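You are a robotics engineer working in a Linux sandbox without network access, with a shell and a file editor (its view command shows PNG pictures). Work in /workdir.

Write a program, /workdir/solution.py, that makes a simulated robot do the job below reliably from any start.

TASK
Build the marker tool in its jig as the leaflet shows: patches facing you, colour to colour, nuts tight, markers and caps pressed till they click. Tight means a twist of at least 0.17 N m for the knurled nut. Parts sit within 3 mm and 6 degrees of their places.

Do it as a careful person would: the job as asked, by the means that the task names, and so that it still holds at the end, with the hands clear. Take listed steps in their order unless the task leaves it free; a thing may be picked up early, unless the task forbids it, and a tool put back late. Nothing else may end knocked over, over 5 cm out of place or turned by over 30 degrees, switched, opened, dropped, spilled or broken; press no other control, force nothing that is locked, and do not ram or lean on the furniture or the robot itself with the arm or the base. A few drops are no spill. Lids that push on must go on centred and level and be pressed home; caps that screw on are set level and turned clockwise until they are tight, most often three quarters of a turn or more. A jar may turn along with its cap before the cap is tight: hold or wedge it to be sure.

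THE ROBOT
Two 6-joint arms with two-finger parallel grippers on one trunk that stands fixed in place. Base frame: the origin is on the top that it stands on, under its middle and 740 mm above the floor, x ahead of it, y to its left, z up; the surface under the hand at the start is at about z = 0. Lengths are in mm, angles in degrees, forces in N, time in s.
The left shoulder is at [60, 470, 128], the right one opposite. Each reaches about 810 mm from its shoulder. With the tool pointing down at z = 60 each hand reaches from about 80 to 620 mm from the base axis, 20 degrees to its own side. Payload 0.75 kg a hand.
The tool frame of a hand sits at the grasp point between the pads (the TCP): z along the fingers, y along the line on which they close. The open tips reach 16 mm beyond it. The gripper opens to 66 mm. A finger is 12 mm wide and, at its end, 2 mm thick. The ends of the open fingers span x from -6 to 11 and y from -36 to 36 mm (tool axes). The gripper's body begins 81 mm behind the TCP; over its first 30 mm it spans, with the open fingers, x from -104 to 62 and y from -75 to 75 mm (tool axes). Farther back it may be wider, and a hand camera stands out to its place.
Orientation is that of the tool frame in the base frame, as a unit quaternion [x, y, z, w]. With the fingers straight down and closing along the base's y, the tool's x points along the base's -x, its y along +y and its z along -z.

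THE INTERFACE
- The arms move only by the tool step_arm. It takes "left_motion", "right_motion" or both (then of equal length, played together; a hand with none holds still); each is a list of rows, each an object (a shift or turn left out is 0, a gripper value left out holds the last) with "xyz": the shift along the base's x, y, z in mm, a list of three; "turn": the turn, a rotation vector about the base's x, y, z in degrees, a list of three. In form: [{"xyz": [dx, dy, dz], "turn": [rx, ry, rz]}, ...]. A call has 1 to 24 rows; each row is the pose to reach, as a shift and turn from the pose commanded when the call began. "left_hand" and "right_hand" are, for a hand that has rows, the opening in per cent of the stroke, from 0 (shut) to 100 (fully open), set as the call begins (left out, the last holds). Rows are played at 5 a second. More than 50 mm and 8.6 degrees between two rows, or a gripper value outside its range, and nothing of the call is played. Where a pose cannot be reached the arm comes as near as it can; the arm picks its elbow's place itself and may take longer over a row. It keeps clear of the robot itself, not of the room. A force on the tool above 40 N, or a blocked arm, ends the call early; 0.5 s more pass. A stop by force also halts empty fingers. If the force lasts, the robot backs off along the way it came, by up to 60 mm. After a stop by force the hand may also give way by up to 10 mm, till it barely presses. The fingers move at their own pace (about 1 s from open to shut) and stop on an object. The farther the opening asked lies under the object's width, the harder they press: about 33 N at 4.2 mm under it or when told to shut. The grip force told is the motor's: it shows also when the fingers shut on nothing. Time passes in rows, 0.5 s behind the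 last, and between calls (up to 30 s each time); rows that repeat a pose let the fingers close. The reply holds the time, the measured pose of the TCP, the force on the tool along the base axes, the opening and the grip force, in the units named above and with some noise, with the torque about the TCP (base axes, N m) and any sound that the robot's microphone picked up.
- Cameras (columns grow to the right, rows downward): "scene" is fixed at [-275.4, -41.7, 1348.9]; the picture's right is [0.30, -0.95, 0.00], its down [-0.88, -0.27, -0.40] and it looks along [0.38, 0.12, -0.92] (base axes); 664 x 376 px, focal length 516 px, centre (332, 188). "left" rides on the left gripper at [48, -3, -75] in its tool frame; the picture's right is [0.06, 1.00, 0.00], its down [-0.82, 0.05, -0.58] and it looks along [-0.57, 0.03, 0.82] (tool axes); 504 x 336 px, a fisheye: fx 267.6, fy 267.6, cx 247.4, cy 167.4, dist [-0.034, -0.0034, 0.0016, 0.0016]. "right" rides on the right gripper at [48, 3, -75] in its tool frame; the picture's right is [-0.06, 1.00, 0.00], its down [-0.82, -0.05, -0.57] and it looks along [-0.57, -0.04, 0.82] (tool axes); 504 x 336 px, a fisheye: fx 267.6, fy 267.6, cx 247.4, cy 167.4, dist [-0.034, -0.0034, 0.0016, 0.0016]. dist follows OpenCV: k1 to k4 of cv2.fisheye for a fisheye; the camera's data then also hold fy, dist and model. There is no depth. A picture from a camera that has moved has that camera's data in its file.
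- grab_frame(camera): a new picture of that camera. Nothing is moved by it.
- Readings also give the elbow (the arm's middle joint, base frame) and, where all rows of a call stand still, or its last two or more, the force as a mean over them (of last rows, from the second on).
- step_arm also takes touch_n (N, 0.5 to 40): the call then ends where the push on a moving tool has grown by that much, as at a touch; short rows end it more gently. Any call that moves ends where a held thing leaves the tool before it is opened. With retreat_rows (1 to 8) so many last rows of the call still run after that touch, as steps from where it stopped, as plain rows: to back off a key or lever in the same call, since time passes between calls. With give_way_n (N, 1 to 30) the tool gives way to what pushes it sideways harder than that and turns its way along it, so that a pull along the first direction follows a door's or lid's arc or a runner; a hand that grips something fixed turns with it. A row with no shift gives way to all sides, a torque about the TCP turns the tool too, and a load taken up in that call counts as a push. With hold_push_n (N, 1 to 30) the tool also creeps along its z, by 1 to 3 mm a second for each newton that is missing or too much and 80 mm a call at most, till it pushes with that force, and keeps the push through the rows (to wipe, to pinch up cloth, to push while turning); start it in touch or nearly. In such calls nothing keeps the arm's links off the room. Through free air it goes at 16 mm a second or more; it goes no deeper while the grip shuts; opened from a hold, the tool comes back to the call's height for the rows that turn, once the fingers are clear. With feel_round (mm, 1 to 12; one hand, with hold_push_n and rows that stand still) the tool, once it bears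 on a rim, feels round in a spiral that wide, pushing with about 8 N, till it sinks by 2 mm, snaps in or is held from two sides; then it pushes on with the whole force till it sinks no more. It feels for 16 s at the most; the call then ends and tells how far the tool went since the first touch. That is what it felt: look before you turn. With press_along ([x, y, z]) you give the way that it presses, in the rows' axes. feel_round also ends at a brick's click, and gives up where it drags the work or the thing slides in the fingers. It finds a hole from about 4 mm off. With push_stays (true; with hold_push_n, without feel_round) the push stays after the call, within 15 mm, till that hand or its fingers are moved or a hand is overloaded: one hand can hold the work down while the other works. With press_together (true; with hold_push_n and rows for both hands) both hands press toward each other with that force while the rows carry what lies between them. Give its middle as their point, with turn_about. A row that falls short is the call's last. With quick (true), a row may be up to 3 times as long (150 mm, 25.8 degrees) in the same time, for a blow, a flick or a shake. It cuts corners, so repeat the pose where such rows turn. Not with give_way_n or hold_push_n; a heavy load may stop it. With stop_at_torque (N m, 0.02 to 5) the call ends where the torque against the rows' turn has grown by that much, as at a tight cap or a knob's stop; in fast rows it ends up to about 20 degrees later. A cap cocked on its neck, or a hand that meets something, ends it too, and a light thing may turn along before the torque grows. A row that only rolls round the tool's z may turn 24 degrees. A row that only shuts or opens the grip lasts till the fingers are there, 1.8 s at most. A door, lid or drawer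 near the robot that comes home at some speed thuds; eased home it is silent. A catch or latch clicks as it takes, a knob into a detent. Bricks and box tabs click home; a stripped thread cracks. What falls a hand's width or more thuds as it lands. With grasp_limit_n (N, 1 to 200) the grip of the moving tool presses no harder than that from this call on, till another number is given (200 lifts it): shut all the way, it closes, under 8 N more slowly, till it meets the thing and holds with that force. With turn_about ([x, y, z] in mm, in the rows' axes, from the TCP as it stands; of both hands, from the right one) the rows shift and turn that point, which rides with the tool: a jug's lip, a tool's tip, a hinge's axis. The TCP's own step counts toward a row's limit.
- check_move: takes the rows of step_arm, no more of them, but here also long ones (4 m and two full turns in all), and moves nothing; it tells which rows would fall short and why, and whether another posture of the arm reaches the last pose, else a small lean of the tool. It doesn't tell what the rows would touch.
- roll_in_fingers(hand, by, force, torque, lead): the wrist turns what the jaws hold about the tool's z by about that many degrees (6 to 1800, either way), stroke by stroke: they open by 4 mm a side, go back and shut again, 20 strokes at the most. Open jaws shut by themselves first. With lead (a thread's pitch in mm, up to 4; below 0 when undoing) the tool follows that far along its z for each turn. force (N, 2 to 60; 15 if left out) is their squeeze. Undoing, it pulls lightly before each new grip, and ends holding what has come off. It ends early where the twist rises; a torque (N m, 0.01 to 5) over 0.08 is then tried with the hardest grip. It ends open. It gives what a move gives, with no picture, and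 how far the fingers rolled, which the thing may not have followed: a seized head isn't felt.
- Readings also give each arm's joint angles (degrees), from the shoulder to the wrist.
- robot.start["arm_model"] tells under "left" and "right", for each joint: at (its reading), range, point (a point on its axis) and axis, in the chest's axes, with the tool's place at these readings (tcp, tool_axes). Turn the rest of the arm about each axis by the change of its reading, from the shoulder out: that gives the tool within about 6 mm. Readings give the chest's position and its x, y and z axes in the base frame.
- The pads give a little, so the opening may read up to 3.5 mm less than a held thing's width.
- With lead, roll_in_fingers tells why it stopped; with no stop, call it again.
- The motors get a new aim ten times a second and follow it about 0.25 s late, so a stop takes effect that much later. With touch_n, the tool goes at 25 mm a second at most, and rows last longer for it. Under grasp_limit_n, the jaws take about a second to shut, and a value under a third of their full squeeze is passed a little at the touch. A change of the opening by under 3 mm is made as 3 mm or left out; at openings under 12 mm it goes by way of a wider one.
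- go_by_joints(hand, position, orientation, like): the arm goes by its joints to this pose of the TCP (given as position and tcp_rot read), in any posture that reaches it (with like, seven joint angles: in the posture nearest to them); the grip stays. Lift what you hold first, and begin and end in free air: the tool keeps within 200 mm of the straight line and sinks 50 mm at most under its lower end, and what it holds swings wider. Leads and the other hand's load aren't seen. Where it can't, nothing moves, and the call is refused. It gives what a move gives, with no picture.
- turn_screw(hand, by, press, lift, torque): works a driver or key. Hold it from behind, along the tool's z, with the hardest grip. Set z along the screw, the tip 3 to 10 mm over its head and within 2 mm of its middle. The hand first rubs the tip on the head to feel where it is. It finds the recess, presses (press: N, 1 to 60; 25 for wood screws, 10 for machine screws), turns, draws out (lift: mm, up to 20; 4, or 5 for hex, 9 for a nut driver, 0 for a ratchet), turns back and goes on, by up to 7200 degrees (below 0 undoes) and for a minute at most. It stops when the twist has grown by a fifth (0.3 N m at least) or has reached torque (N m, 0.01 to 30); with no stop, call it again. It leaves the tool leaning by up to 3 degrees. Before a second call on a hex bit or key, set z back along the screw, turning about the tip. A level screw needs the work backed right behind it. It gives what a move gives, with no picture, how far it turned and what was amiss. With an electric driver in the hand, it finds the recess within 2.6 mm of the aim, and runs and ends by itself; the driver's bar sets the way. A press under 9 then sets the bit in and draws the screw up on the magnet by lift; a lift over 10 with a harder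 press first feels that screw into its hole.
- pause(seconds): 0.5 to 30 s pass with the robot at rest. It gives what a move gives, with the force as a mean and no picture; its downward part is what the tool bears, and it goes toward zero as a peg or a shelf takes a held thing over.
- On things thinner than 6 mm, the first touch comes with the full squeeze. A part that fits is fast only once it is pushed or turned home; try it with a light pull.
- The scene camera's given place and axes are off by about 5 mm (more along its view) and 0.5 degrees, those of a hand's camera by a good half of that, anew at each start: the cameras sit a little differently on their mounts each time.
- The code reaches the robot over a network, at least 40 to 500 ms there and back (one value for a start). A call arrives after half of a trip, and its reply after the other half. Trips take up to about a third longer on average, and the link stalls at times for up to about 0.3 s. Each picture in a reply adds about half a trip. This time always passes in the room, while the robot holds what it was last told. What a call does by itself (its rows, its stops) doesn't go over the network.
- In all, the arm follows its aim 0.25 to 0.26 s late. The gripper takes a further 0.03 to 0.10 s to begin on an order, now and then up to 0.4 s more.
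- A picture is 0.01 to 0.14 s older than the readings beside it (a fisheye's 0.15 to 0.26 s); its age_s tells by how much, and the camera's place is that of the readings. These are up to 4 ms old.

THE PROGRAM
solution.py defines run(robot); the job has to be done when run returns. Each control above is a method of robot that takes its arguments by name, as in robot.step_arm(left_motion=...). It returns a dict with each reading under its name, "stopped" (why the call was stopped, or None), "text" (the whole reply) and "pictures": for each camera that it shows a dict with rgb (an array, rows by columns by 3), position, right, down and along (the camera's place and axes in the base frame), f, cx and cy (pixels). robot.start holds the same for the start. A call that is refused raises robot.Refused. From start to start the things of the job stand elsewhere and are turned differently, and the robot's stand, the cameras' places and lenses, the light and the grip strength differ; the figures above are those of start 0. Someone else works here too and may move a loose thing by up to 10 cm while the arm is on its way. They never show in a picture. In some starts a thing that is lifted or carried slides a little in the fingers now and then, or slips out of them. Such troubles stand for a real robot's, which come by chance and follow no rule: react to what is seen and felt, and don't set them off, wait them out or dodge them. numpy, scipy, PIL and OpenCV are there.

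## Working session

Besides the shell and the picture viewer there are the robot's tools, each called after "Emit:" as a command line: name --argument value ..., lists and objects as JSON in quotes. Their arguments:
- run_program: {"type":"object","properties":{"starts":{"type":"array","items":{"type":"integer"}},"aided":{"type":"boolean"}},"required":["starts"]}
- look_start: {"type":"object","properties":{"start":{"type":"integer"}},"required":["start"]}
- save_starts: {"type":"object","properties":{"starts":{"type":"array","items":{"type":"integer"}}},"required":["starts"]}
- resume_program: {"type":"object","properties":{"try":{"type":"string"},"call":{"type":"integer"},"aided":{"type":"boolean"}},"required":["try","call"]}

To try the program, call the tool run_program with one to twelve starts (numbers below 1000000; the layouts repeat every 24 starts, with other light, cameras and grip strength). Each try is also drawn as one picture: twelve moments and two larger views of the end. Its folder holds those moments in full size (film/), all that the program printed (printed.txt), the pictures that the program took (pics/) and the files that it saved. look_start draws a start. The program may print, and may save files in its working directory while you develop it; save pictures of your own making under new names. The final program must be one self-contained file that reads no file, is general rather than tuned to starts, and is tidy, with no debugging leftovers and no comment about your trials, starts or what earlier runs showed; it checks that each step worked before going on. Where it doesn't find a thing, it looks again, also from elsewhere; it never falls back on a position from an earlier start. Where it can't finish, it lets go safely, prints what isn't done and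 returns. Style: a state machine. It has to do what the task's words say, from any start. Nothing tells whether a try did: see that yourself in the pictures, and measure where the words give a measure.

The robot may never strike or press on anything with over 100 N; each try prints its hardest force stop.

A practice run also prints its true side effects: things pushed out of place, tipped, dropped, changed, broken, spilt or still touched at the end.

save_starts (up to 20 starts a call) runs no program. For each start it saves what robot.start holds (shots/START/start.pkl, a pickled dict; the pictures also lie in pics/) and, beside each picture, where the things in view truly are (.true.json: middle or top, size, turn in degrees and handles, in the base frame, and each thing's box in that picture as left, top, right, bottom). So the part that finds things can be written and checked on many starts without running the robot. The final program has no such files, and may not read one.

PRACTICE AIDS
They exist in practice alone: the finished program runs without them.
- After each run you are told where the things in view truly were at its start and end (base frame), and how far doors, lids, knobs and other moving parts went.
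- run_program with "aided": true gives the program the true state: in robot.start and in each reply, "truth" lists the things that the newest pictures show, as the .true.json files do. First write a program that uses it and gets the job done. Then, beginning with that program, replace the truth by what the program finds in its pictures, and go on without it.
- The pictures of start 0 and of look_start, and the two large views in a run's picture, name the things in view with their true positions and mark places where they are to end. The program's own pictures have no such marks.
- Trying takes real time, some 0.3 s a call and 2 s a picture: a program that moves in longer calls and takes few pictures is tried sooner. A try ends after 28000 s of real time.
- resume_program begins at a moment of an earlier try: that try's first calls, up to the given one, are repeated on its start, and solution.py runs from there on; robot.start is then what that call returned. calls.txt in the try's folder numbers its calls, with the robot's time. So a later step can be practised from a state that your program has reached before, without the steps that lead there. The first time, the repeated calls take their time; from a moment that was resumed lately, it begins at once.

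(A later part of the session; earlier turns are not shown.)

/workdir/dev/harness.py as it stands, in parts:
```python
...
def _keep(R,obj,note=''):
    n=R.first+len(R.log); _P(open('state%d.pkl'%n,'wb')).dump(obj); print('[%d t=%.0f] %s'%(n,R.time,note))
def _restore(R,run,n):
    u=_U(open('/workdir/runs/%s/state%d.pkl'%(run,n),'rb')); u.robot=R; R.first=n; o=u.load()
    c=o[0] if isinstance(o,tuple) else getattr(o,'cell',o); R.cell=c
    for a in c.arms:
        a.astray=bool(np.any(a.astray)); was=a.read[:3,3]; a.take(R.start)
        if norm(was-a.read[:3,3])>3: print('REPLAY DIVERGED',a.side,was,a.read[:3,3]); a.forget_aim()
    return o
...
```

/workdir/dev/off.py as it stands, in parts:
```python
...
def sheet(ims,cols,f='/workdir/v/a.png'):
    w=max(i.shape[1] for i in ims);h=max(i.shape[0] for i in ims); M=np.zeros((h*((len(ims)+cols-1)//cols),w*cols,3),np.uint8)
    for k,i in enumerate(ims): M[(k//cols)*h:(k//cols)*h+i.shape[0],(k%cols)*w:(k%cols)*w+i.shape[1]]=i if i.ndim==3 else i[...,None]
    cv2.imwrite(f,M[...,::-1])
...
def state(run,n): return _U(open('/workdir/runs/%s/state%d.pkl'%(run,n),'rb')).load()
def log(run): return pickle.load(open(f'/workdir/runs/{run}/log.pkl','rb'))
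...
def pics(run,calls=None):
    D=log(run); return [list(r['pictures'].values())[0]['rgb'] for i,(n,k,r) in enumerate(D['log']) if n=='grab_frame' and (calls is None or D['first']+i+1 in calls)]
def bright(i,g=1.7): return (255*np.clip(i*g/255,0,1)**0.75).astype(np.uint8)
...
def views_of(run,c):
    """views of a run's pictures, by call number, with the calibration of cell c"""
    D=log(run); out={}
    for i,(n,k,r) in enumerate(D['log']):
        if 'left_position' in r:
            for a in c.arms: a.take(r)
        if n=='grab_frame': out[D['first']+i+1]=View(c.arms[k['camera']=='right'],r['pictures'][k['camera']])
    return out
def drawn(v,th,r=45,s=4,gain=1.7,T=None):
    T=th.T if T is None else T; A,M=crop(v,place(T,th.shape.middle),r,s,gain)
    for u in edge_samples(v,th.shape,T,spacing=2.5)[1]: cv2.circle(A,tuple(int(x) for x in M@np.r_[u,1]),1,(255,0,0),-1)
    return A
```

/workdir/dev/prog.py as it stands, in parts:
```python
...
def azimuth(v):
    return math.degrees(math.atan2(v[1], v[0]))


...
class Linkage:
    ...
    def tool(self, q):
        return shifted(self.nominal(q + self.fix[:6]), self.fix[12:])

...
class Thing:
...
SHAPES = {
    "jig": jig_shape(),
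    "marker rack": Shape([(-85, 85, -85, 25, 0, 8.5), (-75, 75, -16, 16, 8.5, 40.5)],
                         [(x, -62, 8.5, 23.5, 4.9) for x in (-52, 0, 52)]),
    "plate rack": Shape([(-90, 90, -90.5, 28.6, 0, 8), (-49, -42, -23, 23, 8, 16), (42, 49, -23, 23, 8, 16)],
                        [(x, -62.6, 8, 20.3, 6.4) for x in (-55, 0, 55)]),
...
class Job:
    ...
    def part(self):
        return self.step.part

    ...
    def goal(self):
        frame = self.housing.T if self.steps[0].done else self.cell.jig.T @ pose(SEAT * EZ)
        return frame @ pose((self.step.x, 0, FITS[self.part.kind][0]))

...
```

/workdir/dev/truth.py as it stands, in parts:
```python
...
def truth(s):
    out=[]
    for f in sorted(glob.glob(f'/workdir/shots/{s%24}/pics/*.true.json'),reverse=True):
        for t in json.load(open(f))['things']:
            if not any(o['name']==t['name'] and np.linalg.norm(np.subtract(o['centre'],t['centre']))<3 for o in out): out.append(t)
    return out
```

```bash
cd /workdir; cat dev/build.py dev/harness.py dev/x7.py dev/dry.py dev/off.py dev/truth.py
```

```text
import sys,glob
src=''.join(open(f).read() for f in sorted(glob.glob('/workdir/src/*.py')))
extra=''.join(open('/workdir/dev/'+f).read() for f in sys.argv[1:])
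open('/workdir/solution.py','w').write(src+'\n'+extra+open('/workdir/dev/harness.py').read())
compile(open('/workdir/solution.py').read(),'s','exec')


# ---- development harness
import pickle as _pk, time as _tm, threading as _th, os as _os, sys as _sys, faulthandler as _fh, traceback as _tb, io as _io
np.set_printoptions(suppress=True,precision=2,linewidth=170)
class _Rec:
    def __init__(s,robot):
        s._r=robot; s.start=robot.start; s.Refused=robot.Refused; s.log=[]; s.truth=robot.start.get('truth'); s.first=0; s.cell=None; s.time=0
    def __getattr__(s,name):
        if name.startswith('_'): raise AttributeError(name)
        def f(**k):
            r=getattr(s._r,name)(**k); s.truth=r.get('truth',s.truth); s.time=r.get('time_s',s.time); d=dict(r)
            if s.cell is not None: d['_arms']=[dict(aim_q=a.aim_q.copy(),fix=a.fix.copy(),hold=a.hold,load=str(a.load)) for a in s.cell.arms]
            s.log.append((name,k,d)); return r
        return f
    def save(s):
        _pk.dump(dict(start=s.start,log=s.log,first=s.first),open('log.pkl','wb'))
class _P(_pk.Pickler):
    def persistent_id(s,o):
        if isinstance(o,_Rec): return 'robot'
        if isinstance(o,Shape):
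            for k,v in SHAPES.items():
                if v is o: return 'shape:'+k
        if isinstance(o,dict) and any(isinstance(k,tuple) or k in('open','chroma') for k in o) and all(isinstance(v,(np.ndarray,tuple)) for v in o.values()): return 'cache'
        if isinstance(o,type) and o.__module__==Thing.__module__: return 'class:'+o.__name__
class _U(_pk.Unpickler):
    def persistent_load(s,k):
        return s.robot if k=='robot' else {} if k=='cache' else SHAPES[k[6:]] if k.startswith('shape:') else globals()[k[6:]]
def _keep(R,obj,note=''):
    n=R.first+len(R.log); _P(open('state%d.pkl'%n,'wb')).dump(obj); print('[%d t=%.0f] %s'%(n,R.time,note))
def _restore(R,run,n):
    u=_U(open('/workdir/runs/%s/state%d.pkl'%(run,n),'rb')); u.robot=R; R.first=n; o=u.load()
    c=o[0] if isinstance(o,tuple) else getattr(o,'cell',o); R.cell=c
    for a in c.arms:
        a.astray=bool(np.any(a.astray)); was=a.read[:3,3]; a.take(R.start)
        if norm(was-a.read[:3,3])>3: print('REPLAY DIVERGED',a.side,was,a.read[:3,3]); a.forget_aim()
    return o
_run0=run
def run(robot):
    R=_Rec(robot); t0=_tm.time()
    def dog():
        _tm.sleep(_LIMIT); print('WATCHDOG'); _sys.stdout.flush(); _fh.dump_traceback(); R.save(); _os._exit(3)
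    _th.Thread(target=dog,daemon=True).start()
    try: _run0(R)
    except Exception: print(_tb.format_exc()[-1500:])
    finally:
        R.save(); print('real %.0f s cpu %.0f s'%(_tm.time()-t0,_tm.process_time()))
_LIMIT=1200
def _STOP(job,where=None): return job.step.troubles>1
def run(robot):
    job=_restore(robot,'034_start26',488); c=job.cell; c.clicks=0
    for a in c.arms: del a.lag; a.lag_model, a.lag_doubt = LAG.copy(), np.array([np.diag(spread ** 2) for spread in LAG_SPREAD]); a.way=np.zeros(6)
    job.run(job.check)
from off import *
from truth import truth
import io,contextlib
prog._keep=lambda *a:None; prog._STOP=lambda *a:False
JIGS=pickle.load(open('/workdir/dev/jigs.pkl','rb'))
def make(n,flip=0):
    S=pickle.load(open(f'/workdir/shots/{n}/start.pkl','rb')); job=Job(types.SimpleNamespace(start=S)); c=job.cell; room=c.room; TR=truth(n)
    c.jig=c.add('jig',JIGS[n] if n!=2 else flat_pose(270,215,0,-90)); bench=c.jig.T@flat_pose(0,0,0,90); room.wall=place(bench,(0,436,0))[1]
    c.add("other kit", bench, shape=Shape([(-60, 215, -900, -405, 0, 100), (250, 420, -900, -535, 0, 260)]))
    room.things.append(Thing("leaflet", Shape([(0, 160, -216, 216, 0, 305), (-12, 0, -216, 216, -14, 8)]), bench@pose((248,0,0),about(1,30))))
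    of=lambda name:[t for t in TR if t['name']==name]
    M=np.array([of(k+' marker')[0]['centre'] for k in COLOURS]); M=M[np.argsort(-M[:,1])]; c.add('marker rack',flat_pose(*M[:,:2].mean(0),0,azimuth(M[2]-M[0])))
    p=of('retaining plate')[0]; c.add('plate rack',flat_pose(*p['centre'][:2],0,wrap(p['yaw']+90,180)-90))
    names={'housing':'tool housing','plate':'retaining plate','spring':'coil spring','nut':'knurled nut','cap':'marker cap'}
    for s in job.steps:
        P=s.part; L=of(((P.colour+' ') if P.colour else '')+names.get(P.kind,P.kind))
        if not L: s.done=True; continue
        t=L[0]; TR.remove(t); x,y,z=t['centre']
        if t['tilt']>45: P.T=lying_pose(P.shape,np.array([x,y,0.]),t['yaw']+AX+180*flip); P.T[2,3]=max(z,7.6)
        else: P.T=flat_pose(x,y,max(t['foot_top_z'][0],0),t['yaw'])
    return job
AX=90
def dry(n,flip=0):
    job=make(n,flip); c=job.cell; out=[]; t0=time.time(); log=[]
    for a in c.arms: a.q=reachable(a,pose(PARK[a.side],tool_turn(0)))
    for k in range(40):
        if job.choose()==job.finish: break
        P=job.part; at=P.middle.round().astype(int).tolist()
        try:
            with contextlib.redirect_stdout(io.StringIO()): job.plan()
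        except Trouble:
            out.append(f'FAIL {P} {at} {"lying %.0f"%azimuth(P.axis) if is_lying(P.T) else ""}'); job.step.done=True; P.T=job.goal if P.kind!='spring' else None
            if P.kind=='housing': P.T=c.jig.T@pose(SEAT*EZ)
            continue
        pl=job.hand.plan; arm=pl.arm; H=pl.grasp.hold; tool=pl.source@inverse(H); note=''
        q=reachable(arm,backed(tool,HOVER))
        if c.room.way(arm,q,pl.opening) is None: note+=' NOWAY1'
        arm.q=reachable(arm,shifted(tool,GRIPS[P.kind][3]*EZ)); arm.load=P; arm.hold=H; P.T=arm.T@H
        q=reachable(arm,shifted(pl.target,(50 if job.aside else FITS[P.kind][2])*EZ)@inverse(H))
        if c.room.way(arm,q,pl.grasp.width) is None: note+=' NOWAY2'
        arm.load=None; P.T=pl.target; arm.q=reachable(arm,backed(pl.target@inverse(H),HOVER))
        if arm is c.right: arm.q=reachable(arm,pose(PARK['right'],tool_turn(0)))
        lean=angle_between(H[:3,2],-EZ); log.append((P.kind,job.aside,pl))
        if job.aside or note or pl.cost>15: out.append(f'{P}{at} {arm.side[0]}{">aside" if job.aside else ""}{"(end)" if pl.grasp.width>GRIPS[P.kind][0] else ""} c{pl.cost:.0f} l{lean:.0f}{note}')
        if not job.aside:
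            job.step.done=True
            if P.kind=='spring': P.T=None
    print(n,flip,'%.0fs'%(time.time()-t0),'; '.join(out),flush=True); return log
if __name__=='__main__':
    for a in sys.argv[1:]:
        for flip in (0,1): dry(int(a),flip)
import sys,pickle,glob,time,types
import numpy as np
np.set_printoptions(suppress=True,precision=2,linewidth=170)
SRC=''.join(open(f).read() for f in sorted(glob.glob('/workdir/src/*.py')))
open('/workdir/dev/prog.py','w').write(SRC); sys.path.insert(0,'/workdir/dev')
import prog; from prog import *
def load(name):
    D=pickle.load(open(f'/workdir/runs/{name}/log.pkl','rb'))
    cell=types.SimpleNamespace(robot=types.SimpleNamespace(start=D['start']))
    arms=[Arm(cell,h) for h in('left','right')]; views=[]
    for n,(c,k,r) in enumerate(D['log']):
        if 'left_position' in r:
            for a in arms: a.take(r)
        if c=='grab_frame' and k['camera']!='scene':
            v=View(arms[k['camera']=='right'],r['pictures'][k['camera']]); v.call=n+1; v.truth=r.get('truth'); views.append(v)
    return arms,views,D
def sheet(ims,cols,f='/workdir/v/a.png'):
    w=max(i.shape[1] for i in ims);h=max(i.shape[0] for i in ims); M=np.zeros((h*((len(ims)+cols-1)//cols),w*cols,3),np.uint8)
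    for k,i in enumerate(ims): M[(k//cols)*h:(k//cols)*h+i.shape[0],(k%cols)*w:(k%cols)*w+i.shape[1]]=i if i.ndim==3 else i[...,None]
    cv2.imwrite(f,M[...,::-1])
def ortho(views,o,ex,ey,w,h,s=5,mincos=0.5,grid=10,gain=1.6):
    o,ex,ey=map(lambda a:np.array(a,float),(o,ex,ey)); n=np.cross(ex,ey)
    u,v=np.meshgrid((np.arange(int(w*s))+.5)/s-w/2,h/2-(np.arange(int(h*s))+.5)/s); P=o+u[...,None]*ex+v[...,None]*ey
    L=[sample(V.rgb,V.project(P),cv2.INTER_CUBIC) for V in views if unit(V.eye-o)@n>mincos]
    A=(255*np.clip(np.median(L,0)*gain/255,0,1)**0.75).astype(np.uint8)
    for x in np.arange(-(w//2//grid)*grid,w/2,grid):
        for y in np.arange(-(h//2//grid)*grid,h/2,grid): cv2.circle(A,(int((x+w/2)*s),int((h/2-y)*s)),1+int(x==0 and y==0),(255,255,0) if x and y else (255,0,0),-1)
    return A
def load19():
    arms,views,D=load('009_start19'); fixes,Ts=pickle.load(open('/workdir/dev/c19.pkl','rb'))
    for a,f in zip(arms,fixes): a.fix[:]=f
    for v in views: v.locate()
    for v,T in zip(views,Ts): v.set_pose(T)
    return arms,views,D
def crop(v,p,r=45,s=4,gain=1.7):
    u=v.project(p) if len(p)==3 else np.array(p); M=np.array([[-s,0,(r+u[0])*s],[0,-s,(r+u[1])*s]])
    A=cv2.warpAffine(v.rgb,M,(2*r*s,2*r*s),flags=cv2.INTER_CUBIC)
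    return (255*np.clip(A*gain/255,0,1)**0.75).astype(np.uint8),M
import os
def cal(name,n=None):
    arms,views,D=load(name); f=f'/workdir/runs/{name}/cal.pkl'; views=views[:n]
    if not os.path.exists(f):
        use=[a for a in arms if any(v.arm is a for v in views)]
        pts=calibrate(use,views); pickle.dump(([a.fix for a in arms],[v.T for v in views],pts),open(f,'wb'))
    fixes,Ts,pts=pickle.load(open(f,'rb'))
    for a,x in zip(arms,fixes): a.fix[:]=x
    for v,T in zip(views,Ts): v.locate(); v.set_pose(T)
    return arms,views,pts
RUNS=['010_start%d'%s for s in(29,32,41,47,33,36)]
def big(r): return [Thing(k,SHAPES[k],T) for k,T in pickle.load(open(f'/workdir/runs/{r}/big.pkl','rb'))]
def to_mine(r):
    from truth import truth
    TR=truth(int(r.split('start')[1])); B={t.kind:t for t in big(r)}
    a=np.array([[t for t in TR if t['name'].endswith(n)][0]['centre'][:2] for n in('housing','plate','orange marker')]); b=np.array([B[k].T[:2,3] for k in('housing','plate','marker rack')])
    A,Bc=a-a.mean(0),b-b.mean(0); th=np.arctan2((A[:,0]*Bc[:,1]-A[:,1]*Bc[:,0]).sum(),(A*Bc).sum()); R=about(2,np.degrees(th))
    T=pose(np.r_[b.mean(0),0]-R@np.r_[a.mean(0),0],R)
    for t in TR: t['p']=place(T,t['centre'])
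    return TR
import pickle as _pk
class _U(_pk.Unpickler):
    def persistent_load(s,k):
        return None if k=='robot' else {} if k=='cache' else SHAPES[k[6:]] if k.startswith('shape:') else getattr(prog,k[6:])
def state(run,n): return _U(open('/workdir/runs/%s/state%d.pkl'%(run,n),'rb')).load()
def log(run): return pickle.load(open(f'/workdir/runs/{run}/log.pkl','rb'))
def trace(run,a=0,b=None,side='left'):
    D=log(run); L=Linkage(side); k0=side=='right'; G=D['log']
    for i,(n,k,r) in list(enumerate(G))[a:b]:
        if side+'_position' not in r or n=='grab_frame': print(D['first']+i+1,n); continue
        T=pose(r[side+'_position'],Rotation.from_quat(r[side+'_tcp_rot']).as_matrix()); q=L.refine(np.delete(np.array(r[side+'_joint angles'],float),2),T)
        aim=G[min(i+1,len(G)-1)][2]['_arms'][k0]['aim_q']; L.fix=r['_arms'][k0]['fix']
        print(D['first']+i+1,n[:4],len(k.get(side+'_motion',[])),L.tool(q)[:3,3],'d',twist_between(T,L.nominal(aim)).round(1),'dq',aim-q,'F',np.array(r.get(side+'_mean force',r[side+'_force'])),r[side+'_width'],r['stopped'] or '')
def pics(run,calls=None):
    D=log(run); return [list(r['pictures'].values())[0]['rgb'] for i,(n,k,r) in enumerate(D['log']) if n=='grab_frame' and (calls is None or D['first']+i+1 in calls)]
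def bright(i,g=1.7): return (255*np.clip(i*g/255,0,1)**0.75).astype(np.uint8)
def plot(curves,w=420,h=320,title=''):
    A=np.full((h,w,3),255,np.uint8); al=np.vstack([np.c_[x,y] for x,y in curves]); lo,hi=al.min(0),al.max(0); hi=np.maximum(hi,lo+1e-6)
    f=lambda p:np.c_[20+(p[:,0]-lo[0])/(hi[0]-lo[0])*(w-40),h-20-(p[:,1]-lo[1])/(hi[1]-lo[1])*(h-50)].astype(np.int32)
    for k,(x,y) in enumerate(curves):
        P=f(np.c_[x,y]); col=[(200,0,0),(0,130,0),(0,0,220),(200,120,0),(150,0,150),(0,150,150)][k%6]; cv2.polylines(A,[P],False,col,1,cv2.LINE_AA)
        for p in P: cv2.circle(A,tuple(map(int,p)),2,col,-1)
    cv2.putText(A,'%s x %.2f..%.2f y %.2f..%.2f'%(title,lo[0],hi[0],lo[1],hi[1]),(5,15),0,0.45,(0,0,0),1,cv2.LINE_AA); return A
def views_of(run,c):
    """views of a run's pictures, by call number, with the calibration of cell c"""
    D=log(run); out={}
    for i,(n,k,r) in enumerate(D['log']):
        if 'left_position' in r:
            for a in c.arms: a.take(r)
        if n=='grab_frame': out[D['first']+i+1]=View(c.arms[k['camera']=='right'],r['pictures'][k['camera']])
    return out
def drawn(v,th,r=45,s=4,gain=1.7,T=None):
    T=th.T if T is None else T; A,M=crop(v,place(T,th.shape.middle),r,s,gain)
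    for u in edge_samples(v,th.shape,T,spacing=2.5)[1]: cv2.circle(A,tuple(int(x) for x in M@np.r_[u,1]),1,(255,0,0),-1)
    return A
import json,glob,pickle,numpy as np
def truth(s):
    out=[]
    for f in sorted(glob.glob(f'/workdir/shots/{s%24}/pics/*.true.json'),reverse=True):
        for t in json.load(open(f))['things']:
            if not any(o['name']==t['name'] and np.linalg.norm(np.subtract(o['centre'],t['centre']))<3 for o in out): out.append(t)
    return out
```

```bash
cd /workdir/dev; sed -i "s/t\['yaw'\]+AX+180\*flip/t['yaw']+(90 if t['foot_top_z'][1]-t['foot_top_z'][0]>18 and P.kind=='cap' else 0)+180*flip/" dry.py; python3 -c "
from truth import truth
for n in (2,9,16):
    for t in truth(n):
        if t['tilt']>20: print(n,t['name'],t['centre'],t['yaw'],t['tilt'],t['foot_top_z'],t.get('size'))
"; (timeout 280 python3 dry.py 0 1 2 3 4 5 6 7 8 9 10 11 > /tmp/d1.txt 2>&1 &) ; timeout 280 python3 dry.py 12 13 14 15 16 17 18 19 20 21 22 23 > /tmp/d2.txt 2>&1; sleep 5; cat /tmp/d1.txt /tmp/d2.txt
```

```text
2 orange marker cap [258.0, -62.0, 8.0] 118.0 90 [0.0, 16.0] [16.0, 16.0, 49.0]
2 purple marker cap [308.0, 66.0, 8.0] -36.0 90 [-3.0, 19.0] [16.0, 16.0, 49.0]
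2 teal marker cap [105.0, 3.0, 8.0] 72.0 90 [0.0, 16.0] [16.0, 16.0, 49.0]
9 coil spring [210.0, 297.0, 10.0] 175.0 90 [-4.0, 24.0] [21.0, 20.0, 30.0]
9 orange marker cap [122.0, -114.0, 8.0] -155.0 90 [0.0, 16.0] [16.0, 16.0, 49.0]
9 purple marker cap [483.0, -212.0, 8.0] 40.0 90 [0.0, 16.0] [16.0, 16.0, 49.0]
9 teal marker cap [331.0, 51.0, 8.0] -81.0 90 [0.0, 16.0] [16.0, 16.0, 49.0]
16 coil spring [188.0, 485.0, 10.0] 78.0 90 [-3.0, 23.0] [21.0, 20.0, 30.0]
16 orange marker cap [230.0, -169.0, 8.0] 106.0 90 [-3.0, 18.0] [16.0, 16.0, 49.0]
16 purple marker cap [416.0, 94.0, 8.0] 105.0 90 [0.0, 16.0] [16.0, 16.0, 49.0]
16 teal marker cap [473.0, 57.0, 8.0] -105.0 90 [0.0, 16.0] [16.0, 16.0, 49.0]
0 0 27s purple cap[212, 181, 18] l>aside c7 l90; nut[238, -160, 10] r>aside c4 l0; nut[366, -189, 10] r>aside c6 l15; teal cap[62, -86, 8] r>aside c6 l78; teal cap[220, -20, 8] l c17 l65; purple cap[340, 100, 8] l c16 l65; orange cap[153, 15, 8] l>aside c5 l90
0 1 32s purple cap[212, 181, 18] l>aside c8 l90; nut[238, -160, 10] r>aside c4 l0; nut[366, -189, 10] r>aside c6 l15; teal cap[62, -86, 8] r>aside c8 l105; teal cap[220, -20, 8] l c17 l65; purple cap[340, 100, 8] l c16 l65; orange cap[153, 15, 8] l>aside c5 l90
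1 0 32s teal cap[277, 179, 18] l>aside c7 l90; nut[439, -31, 10] r>aside c5 l15; nut[489, -46, 10] r>aside c6 l15; teal cap[120, 140, 8] l>aside c4 l90; purple cap[358, 53, 8] l>aside c6 l90; purple cap[120, 120, 8] l c15 l55; orange cap[131, -10, 8] r>aside(end) c8 l90; orange cap[140, 0, 8] l c16 l65
1 1 26s teal cap[277, 179, 18] l>aside c7 l90; nut[439, -31, 10] r>aside c5 l15; nut[489, -46, 10] r>aside c6 l15; teal cap[120, 140, 8] l>aside c4 l90; purple cap[358, 53, 8] l>aside c6 l105; purple cap[120, 120, 8] l c15 l55; orange cap[131, -10, 8] r>aside c5 l78; orange cap[140, 0, 8] l c16 l65
2 0 18s nut[430, -145, 10] r>aside c7 l15; purple cap[308, 66, 8] l>aside(end) c7 l90
2 1 27s nut[430, -145, 10] r>aside c7 l15; teal cap[105, 3, 8] l>aside(end) c7 l90; purple cap[308, 66, 8] l>aside(end) c7 l90; orange cap[258, -62, 8] r>aside c5 l90
3 0 25s orange cap[272, 186, 18] l>aside(end) c12 l90; nut[414, 3, 10] l>aside c5 l15; teal cap[164, 208, 8] l>aside c5 l105; purple cap[377, 111, 8] l>aside c5 l105
3 1 22s orange cap[272, 186, 18] l>aside c9 l78; nut[414, 3, 10] l>aside c5 l15
4 0 22s spring[258, 173, 25] l>aside c4 l0; teal cap[506, -104, 8] r>aside c6 l78; teal cap[120, 0, 8] l c15 l55; purple cap[301, -153, 8] l c19 l45
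4 1 27s spring[258, 173, 25] l>aside c4 l0; teal cap[506, -104, 8] r>aside(end) c16 l90; teal cap[120, 0, 8] l c15 l55; purple cap[301, -153, 8] r>aside c10 l105; purple cap[160, 0, 8] l c19 l65; orange cap[369, -83, 8] r>aside c7 l65; orange cap[120, 0, 8] l c15 l55
12 0 25s spring[228, 206, 25] l>aside c5 l0; nut[430, -106, 10] r>aside c4 l0; nut[489, -152, 10] r>aside c4 l0; teal cap[117, -127, 8] r>aside c4 l90; teal cap[140, -20, 8] l c15 l45; purple cap[417, 80, 8] l>aside c4 l90; FAIL orange cap [298, -175, 16] lying -88
12 1 26s spring[228, 206, 25] l>aside c5 l0; nut[430, -106, 10] r>aside c4 l0; nut[489, -152, 10] r>aside c4 l0; teal cap[117, -127, 8] r>aside c4 l90; teal cap[140, -20, 8] l c15 l45; FAIL orange cap [298, -175, 16] lying 92
13 0 39s FAIL purple cap [278, 135, 18] lying -124; FAIL housing [137, 210, 49] ; FAIL plate [341, 410, 21] ; nut[193, -238, 10] r>aside c6 l15; nut[410, -77, 10] r>aside c4 l0; teal cap[443, 168, 8] l>aside c4 l90
13 1 17s purple cap[278, 135, 18] l>aside c7 l78; nut[193, -238, 10] r>aside c7 l15; nut[410, -77, 10] r>aside c4 l15; teal cap[443, 168, 8] l c18 l65; orange cap[456, -89, 8] r>aside c4 l90; orange cap[140, 0, 8] l c16 l65
14 0 20s FAIL spring [121, 363, 15] ; nut[577, -105, 10] r>aside c6 l15; purple cap[457, 310, 8] l c17 l65; orange cap[40, 93, 8] l>aside(end) c9 l90
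14 1 22s FAIL spring [121, 363, 15] ; nut[577, -105, 10] r>aside c6 l15; teal cap[461, -16, 8] r>aside(end) c6 l90; purple cap[457, 310, 8] l c20 l65
15 0 35s spring[221, 246, 25] l>aside c5 l0; nut[466, -69, 10] r>aside c5 l15; nut[93, -89, 10] r>aside c5 l15; teal cap[91, 148, 8] l>aside c4 l90; purple cap[196, -62, 8] r>aside c6 l78; orange cap[170, 11, 8] l c17 l65
15 1 26s spring[221, 246, 25] l>aside c5 l0; nut[466, -69, 10] r>aside c5 l15; nut[93, -89, 10] r>aside c5 l15; teal cap[91, 148, 8] l c20 l65; orange cap[170, 11, 8] l c17 l65
16 0 23s FAIL spring [188, 485, 10] lying 78; nut[248, 77, 10] l>aside c6 l15; teal cap[473, 57, 8] l>aside(end) c11 l90; orange cap[230, -169, 8] r>aside(end) c13 l90; orange cap[140, 0, 8] l c16 l65
16 1 25s FAIL spring [188, 485, 10] lying -102; nut[248, 77, 10] l>aside c6 l15; teal cap[473, 57, 8] l>aside(end) c11 l90; purple cap[416, 94, 8] l>aside c5 l90; orange cap[230, -169, 8] r>aside(end) c12 l90; orange cap[140, 0, 8] l c16 l65
```

```bash
cd /workdir; cat /tmp/d1.txt /tmp/d2.txt | grep -o "^[0-9]* [01] \|FAIL[^;]*\|[a-z ]*\[[^;]*NOWAY." | tr '\n' ' ' | sed 's/ \([0-9]* [01]\) /\n\1/g' | head -60; cat > dev/x7.py <<'E'
_LIMIT=900
def _STOP(job,where=None): return job.step.troubles>0 or (where=='aligned' and job.part.kind=='cap' and _keep(job.cell.robot,job,'aligned') is None)
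def run(robot):
    job=_restore(robot,'037_start26',550); c=job.cell
    job.run(job.choose)
E
python3 dev/build.py x7.py; ls runs/037_start26/
```

```text
0 0
 01
 10
 11 
2 0
2 1
3 0
3 1
4 0
4 1
12 0 FAIL orange cap [298, -175, 16] lying -88
12 1 FAIL orange cap [298, -175, 16] lying 92
13 0 FAIL purple cap [278, 135, 18] lying -124 FAIL housing [137, 210, 49]  FAIL plate [341, 410, 21] 
13 1
14 0 FAIL spring [121, 363, 15] 
14 1 FAIL spring [121, 363, 15] 
15 0
15 1
16 0 FAIL spring [188, 485, 10] lying 78
16 1 FAIL spring [188, 485, 10] lying -102 calls.txt
film
film.png
log.pkl
pics
printed.txt
solution.py
state489.pkl
state520.pkl
state550.pkl
state556.pkl
state561.pkl
```

Emit:
resume_program --try "037_start26" --call 550 --aided true

```text
start 26: the program ran to its end; ended at 1076 s after 50 calls; force stops 0; side effects: head cap teal is still touched; picture: runs/038_start26/film.png
truly, at the start (base frame, mm): tool housing middle [402.0, 161.0, 49.0], turned 169.0 degrees; retaining plate middle [393.0, 430.0, 21.0], turned -67.0 degrees; coil spring middle [171.0, 155.0, 15.0], turned 155.0 degrees; orange plunger middle [528.0, 539.0, 25.0], turned 155.0 degrees; coil spring middle [173.0, 358.0, 15.0], turned 122.0 degrees; purple plunger middle [120.0, 267.0, 25.0], turned 130.0 degrees; coil spring middle [516.0, 466.0, 15.0], turned 14.0 degrees; teal plunger middle [439.0, 243.0, 25.0], turned -77.0 degrees; orange marker middle [405.0, -19.0, 69.0], turned 96.0 degrees; orange marker cap middle [258.0, -62.0, 8.0], turned 118.0 degrees; purple marker middle [411.0, -70.0, 69.0], turned 96.0 degrees; purple marker cap middle [308.0, 66.0, 8.0], turned -36.0 degrees; teal marker middle [399.0, 33.0, 69.0], turned 96.0 degrees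; teal marker cap middle [105.0, 3.0, 8.0], turned 72.0 degrees; knurled nut middle [204.0, 58.0, 8.0], turned -116.0 degrees; knurled nut middle [430.0, -145.0, 8.0], turned 127.0 degrees
truly, at the end (base frame, mm): tool housing middle [270.0, 215.0, 59.0], turned -90.0 degrees; retaining plate middle [270.0, 216.0, 95.0], turned -90.0 degrees; purple plunger middle [270.0, 216.0, 81.0], turned 123.0 degrees; teal plunger middle [270.0, 185.0, 81.0], turned -89.0 degrees; orange marker middle [270.0, 246.0, 127.0], turned 75.0 degrees; orange marker cap middle [258.0, -62.0, 8.0], turned 118.0 degrees; purple marker cap middle [308.0, 66.0, 8.0], turned -38.0 degrees; teal marker middle [270.0, 185.0, 127.0], turned 92.0 degrees; teal marker cap middle [268.0, 183.0, 221.0], turned -121.0 degrees; knurled nut middle [430.0, -145.0, 8.0], turned 127.0 degrees; clamp bar middle [368.0, -541.0, 8.0], turned -91.0 degrees; contour slice middle [325.0, -310.0, 31.0], turned -91.0 degrees; clamp bar middle [416.0, -549.0, 8.0], turned -89.0 degrees; contour slice middle [435.0, -310.0, 43.0], turned -89.0 degrees; spacer block middle [470.0, -445.0, 8.0], turned -2.0 degrees; thumb nut middle [235.0, -300.0, 8.0], turned 90.0 degrees
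[550 t=0] orange marker
  inspect teal cap 2 0.66 -0.5211986163973722
teal cap left aside cost 7.1 lean 90 66 66
  pick teal cap [ 0.12  1.42  0.01  0.02 -0.03 -1.04] 1.01
  pick teal cap [ 0.08 -0.07  0.14  0.34 -0.11  0.02] 0.91
  grip 48.3 [-0.15 -1.7  -0.04  0.25  0.03  0.02]
  hold [-0.92 -0.01  0.44  0.51 -0.    0.15] [0.83 0.85 0.85 0.83] 48.3
  hold [-1.08 -0.    0.54  0.23  0.    0.  ] [0.79 0.83 0.83 0.82] 48.3
  sink -0.3 [ 0.56  0.16 -0.95  0.07  0.02 -0.26] [ 0.9 -4.6 10.4] None
[572 t=1025] teal cap
  inspect teal cap 2 0.5 -1.1488023228376796
teal cap left  cost 20.4 lean 65 35.2 35.2
  pick teal cap [-2.51 -0.15 -0.32 -0.16  2.09 -2.5 ] 0.99
  pick teal cap [-0.79  0.21 -0.16 -0.02 -0.1  -0.23] 0.93
  grip 14.3 [-0.99  2.57  2.75  0.43 -0.43  0.35]
  hold [ 0.17  0.79  0.78  0.03 -0.21  0.04] [0.71 0.74 0.74 0.23] 14.3
  hold [ 0.3   0.87  0.77 -0.07 -0.01 -0.15] [0.72 0.74 0.74 0.38] 14.3
  anchor [ 1.15 -0.76  0.37  0.    0.    0.  ] 0.46
  hold [ 0.28  0.88  0.68 -0.08 -0.09 -0.17] [0.75 0.77 0.77 0.22] 14.3
  anchor [ 1.12 -0.89  0.4   0.    0.    0.  ] 0.47
  aligned True [ 0.21  0.06 39.07] [-0.01  0.04 -0.15]
[600 t=1076] aligned
not done: teal cap, purple cap, orange cap
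real 61 s cpu 7 s
```

```bash
cd /workdir/dev; cat > t.py <<'E'
from off import *
P=pics('038_start26'); print(len(P))
sheet([bright(p,1.4) for p in P[:16]],4)
E
python3 t.py; cat ../runs/038_start26/calls.txt | tail -52 | cut -c1-100 | grep -n grab
```

```text
13
2:550 978.0 s grab_frame
5:553 985.7 s grab_frame
8:556 993.5 s grab_frame
10:558 1000.4 s grab_frame
12:560 1002.6 s grab_frame
16:564 1009.0 s grab_frame
19:567 1016.3 s grab_frame
26:574 1029.0 s grab_frame
29:577 1037.2 s grab_frame
32:580 1045.7 s grab_frame
34:582 1048.2 s grab_frame
42:590 1059.7 s grab_frame
47:595 1070.2 s grab_frame
49:597 1072.3 s grab_frame
```

View /workdir/v/a.png

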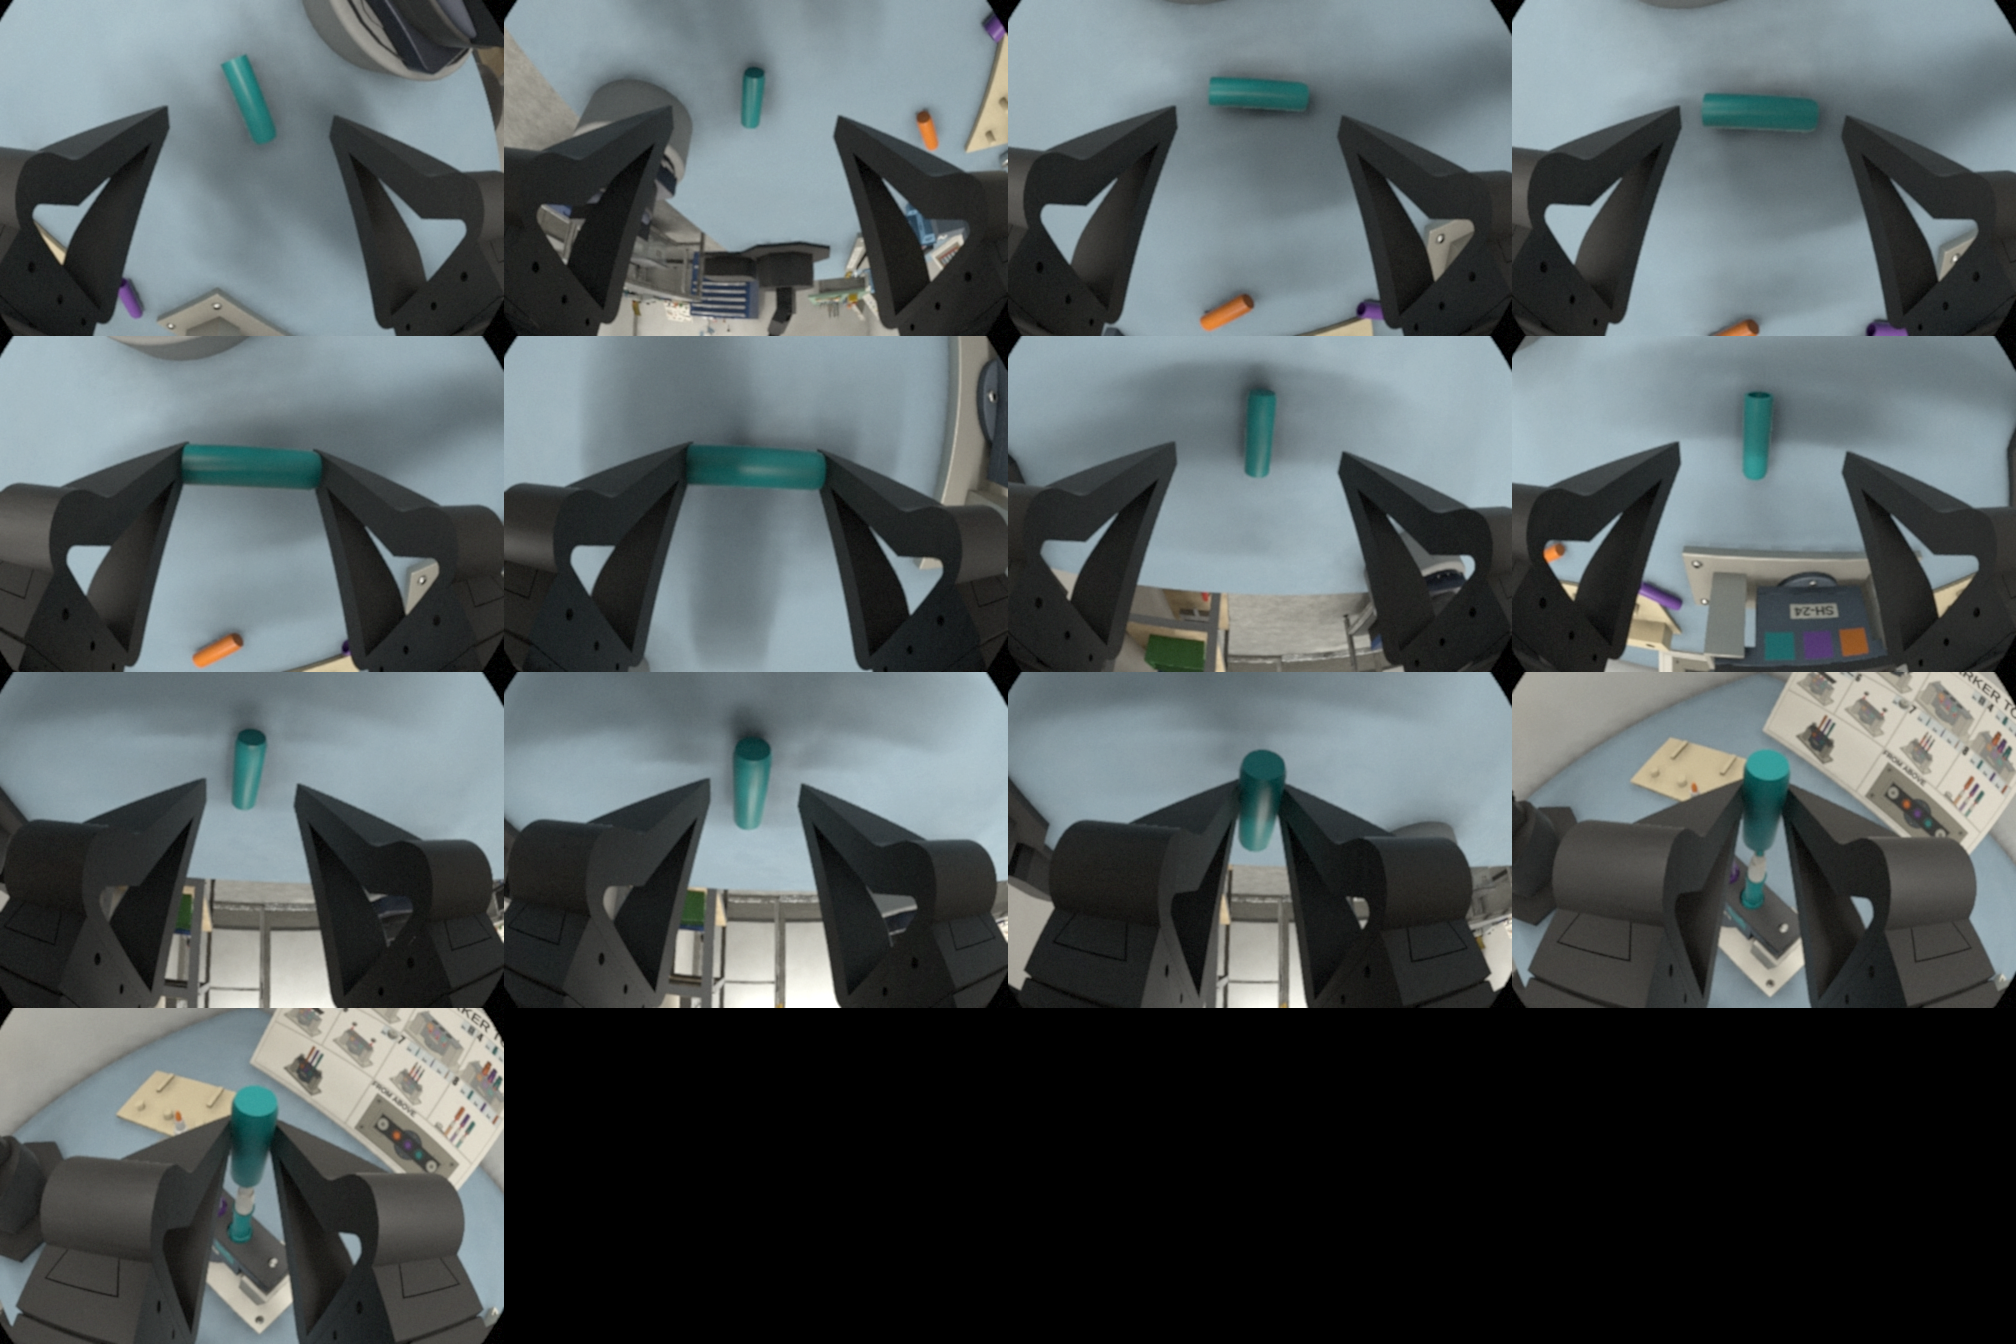

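```bash
cd /workdir/dev; cat > t.py <<'E'
from off import *
P=pics('038_start26')
C=[(0,236,62),(1,250,75),(6,254,60),(7,245,60),(8,250,68),(9,248,78),(10,254,92),(11,254,95)]
ims=[]
for k,u,v in C:
    A=P[k][v-25:v+25,u-25:u+25]; ims.append(bright(cv2.resize(A,None,fx=7,fy=7,interpolation=cv2.INTER_CUBIC),1.9))
sheet(ims,4)
E
python3 t.py
```

```text
(no output)
```

View /workdir/v/a.png

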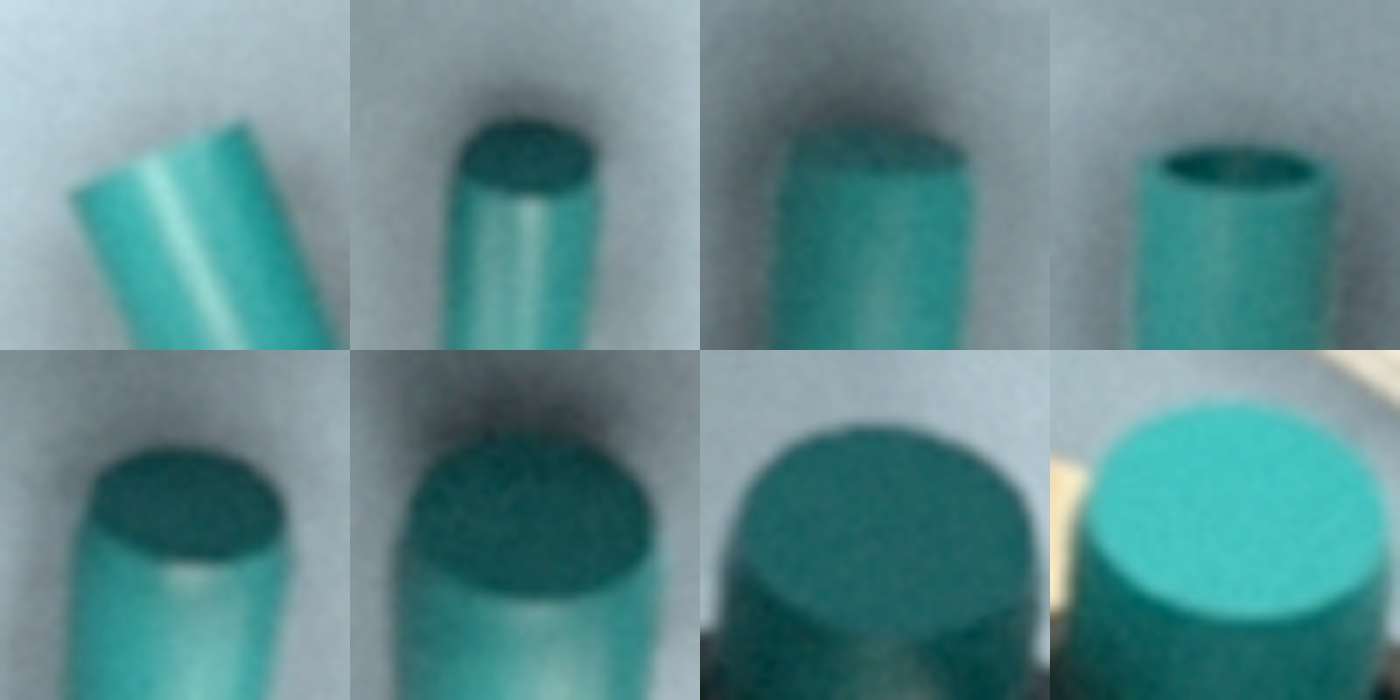

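```bash
cd /workdir/dev; cat > t.py <<'E'
from off import *
job=state('038_start26',600); c=job.cell; hold=c.left.hold; P=job.part
print('cap',P.middle,P.axis,'goal',job.hand.goal[:3,3]); 
for s in job.steps:
    if s.part.T is not None: print(s.part,s.part.middle, azimuth(s.part.axis))
V=views_of('038_start26',c); print(V.keys())
D=log('038_start26')
ims=[]
for k in list(V)[-3:]:
    v=V[k]; th=Thing('cap',SHAPES['cap'],v.tool@hold); ims.append(drawn(v,th,75,4,1.5)); print(k,th.middle,v.eye)
    r=D['log'][k-D['first']-1][2]
    for t in r.get('truth',[]):
        if 'teal' in t['name']: print(t)
sheet(ims,3)
E
python3 t.py
```

```text
cap [270.02 181.6  217.03] [-0. -0.  1.] goal [269.87 181.54 153.56]
housing [269.36 212.48  59.88] -170.62083494513416
teal plunger [268.97 182.46  82.87] -170.62083494513416
purple plunger [269.28 212.46  82.88] -170.62083494513416
orange plunger [269.6  242.46  82.9 ] -170.62083494513416
plate [269.24 212.46  94.12] -170.62083494513416
nut [269.88 278.44 110.92] -170.62083494513416
nut [ 426.18 -148.73    8.11] -36.45625391115994
teal marker [268.82 182.45 128.87] -170.62083494513416
purple marker [269.14 212.44 128.88] -170.62083494513416
orange marker [269.45 242.44 128.9 ] -170.62083494513416
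teal cap [270.02 181.6  217.03] -173.85706554630926
purple cap [306.17  62.31   7.59] 53.34954903765254
orange cap [255.07 -65.38   7.17] 117.66192707327875
dict_keys([553, 556, 558, 560, 564, 567, 574, 577, 580, 582, 590, 595, 597])
590 [113.54 160.98  46.64] [203.15 164.93 109.22]
{'name': 'teal marker', 'centre': [270.0, 185.0, 127.0], 'size': [14.0, 14.0, 122.0], 'yaw': 92.0, 'tilt': 0, 'foot_top_z': [66.0, 188.0]}
{'name': 'teal marker cap', 'centre': [119.0, 164.0, 49.0], 'size': [16.0, 16.0, 49.0], 'yaw': -91.0, 'tilt': 90, 'foot_top_z': [40.0, 59.0]}
595 [268.08 182.32 225.26] [216.66 140.08 312.05]
{'name': 'teal plunger', 'centre': [270.0, 185.0, 81.0], 'size': [22.0, 22.0, 50.0], 'yaw': -89.0, 'tilt': 0, 'foot_top_z': [56.0, 106.0]}
{'name': 'teal marker', 'centre': [270.0, 185.0, 127.0], 'size': [14.0, 14.0, 122.0], 'yaw': 92.0, 'tilt': 0, 'foot_top_z': [66.0, 188.0]}
{'name': 'teal marker cap', 'centre': [265.0, 184.0, 228.0], 'size': [16.0, 16.0, 49.0], 'yaw': -120.0, 'tilt': 3, 'foot_top_z': [203.0, 253.0]}
597 [269.73 182.   217.09] [218.48 139.87 304.04]
{'name': 'teal plunger', 'centre': [270.0, 185.0, 81.0], 'size': [22.0, 22.0, 50.0], 'yaw': -89.0, 'tilt': 0, 'foot_top_z': [56.0, 106.0]}
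{'name': 'teal marker', 'centre': [270.0, 185.0, 127.0], 'size': [14.0, 14.0, 122.0], 'yaw': 92.0, 'tilt': 0, 'foot_top_z': [66.0, 188.0]}
{'name': 'teal marker cap', 'centre': [267.0, 183.0, 220.0], 'size': [16.0, 16.0, 49.0], 'yaw': -121.0, 'tilt': 2, 'foot_top_z': [195.0, 245.0]}
```

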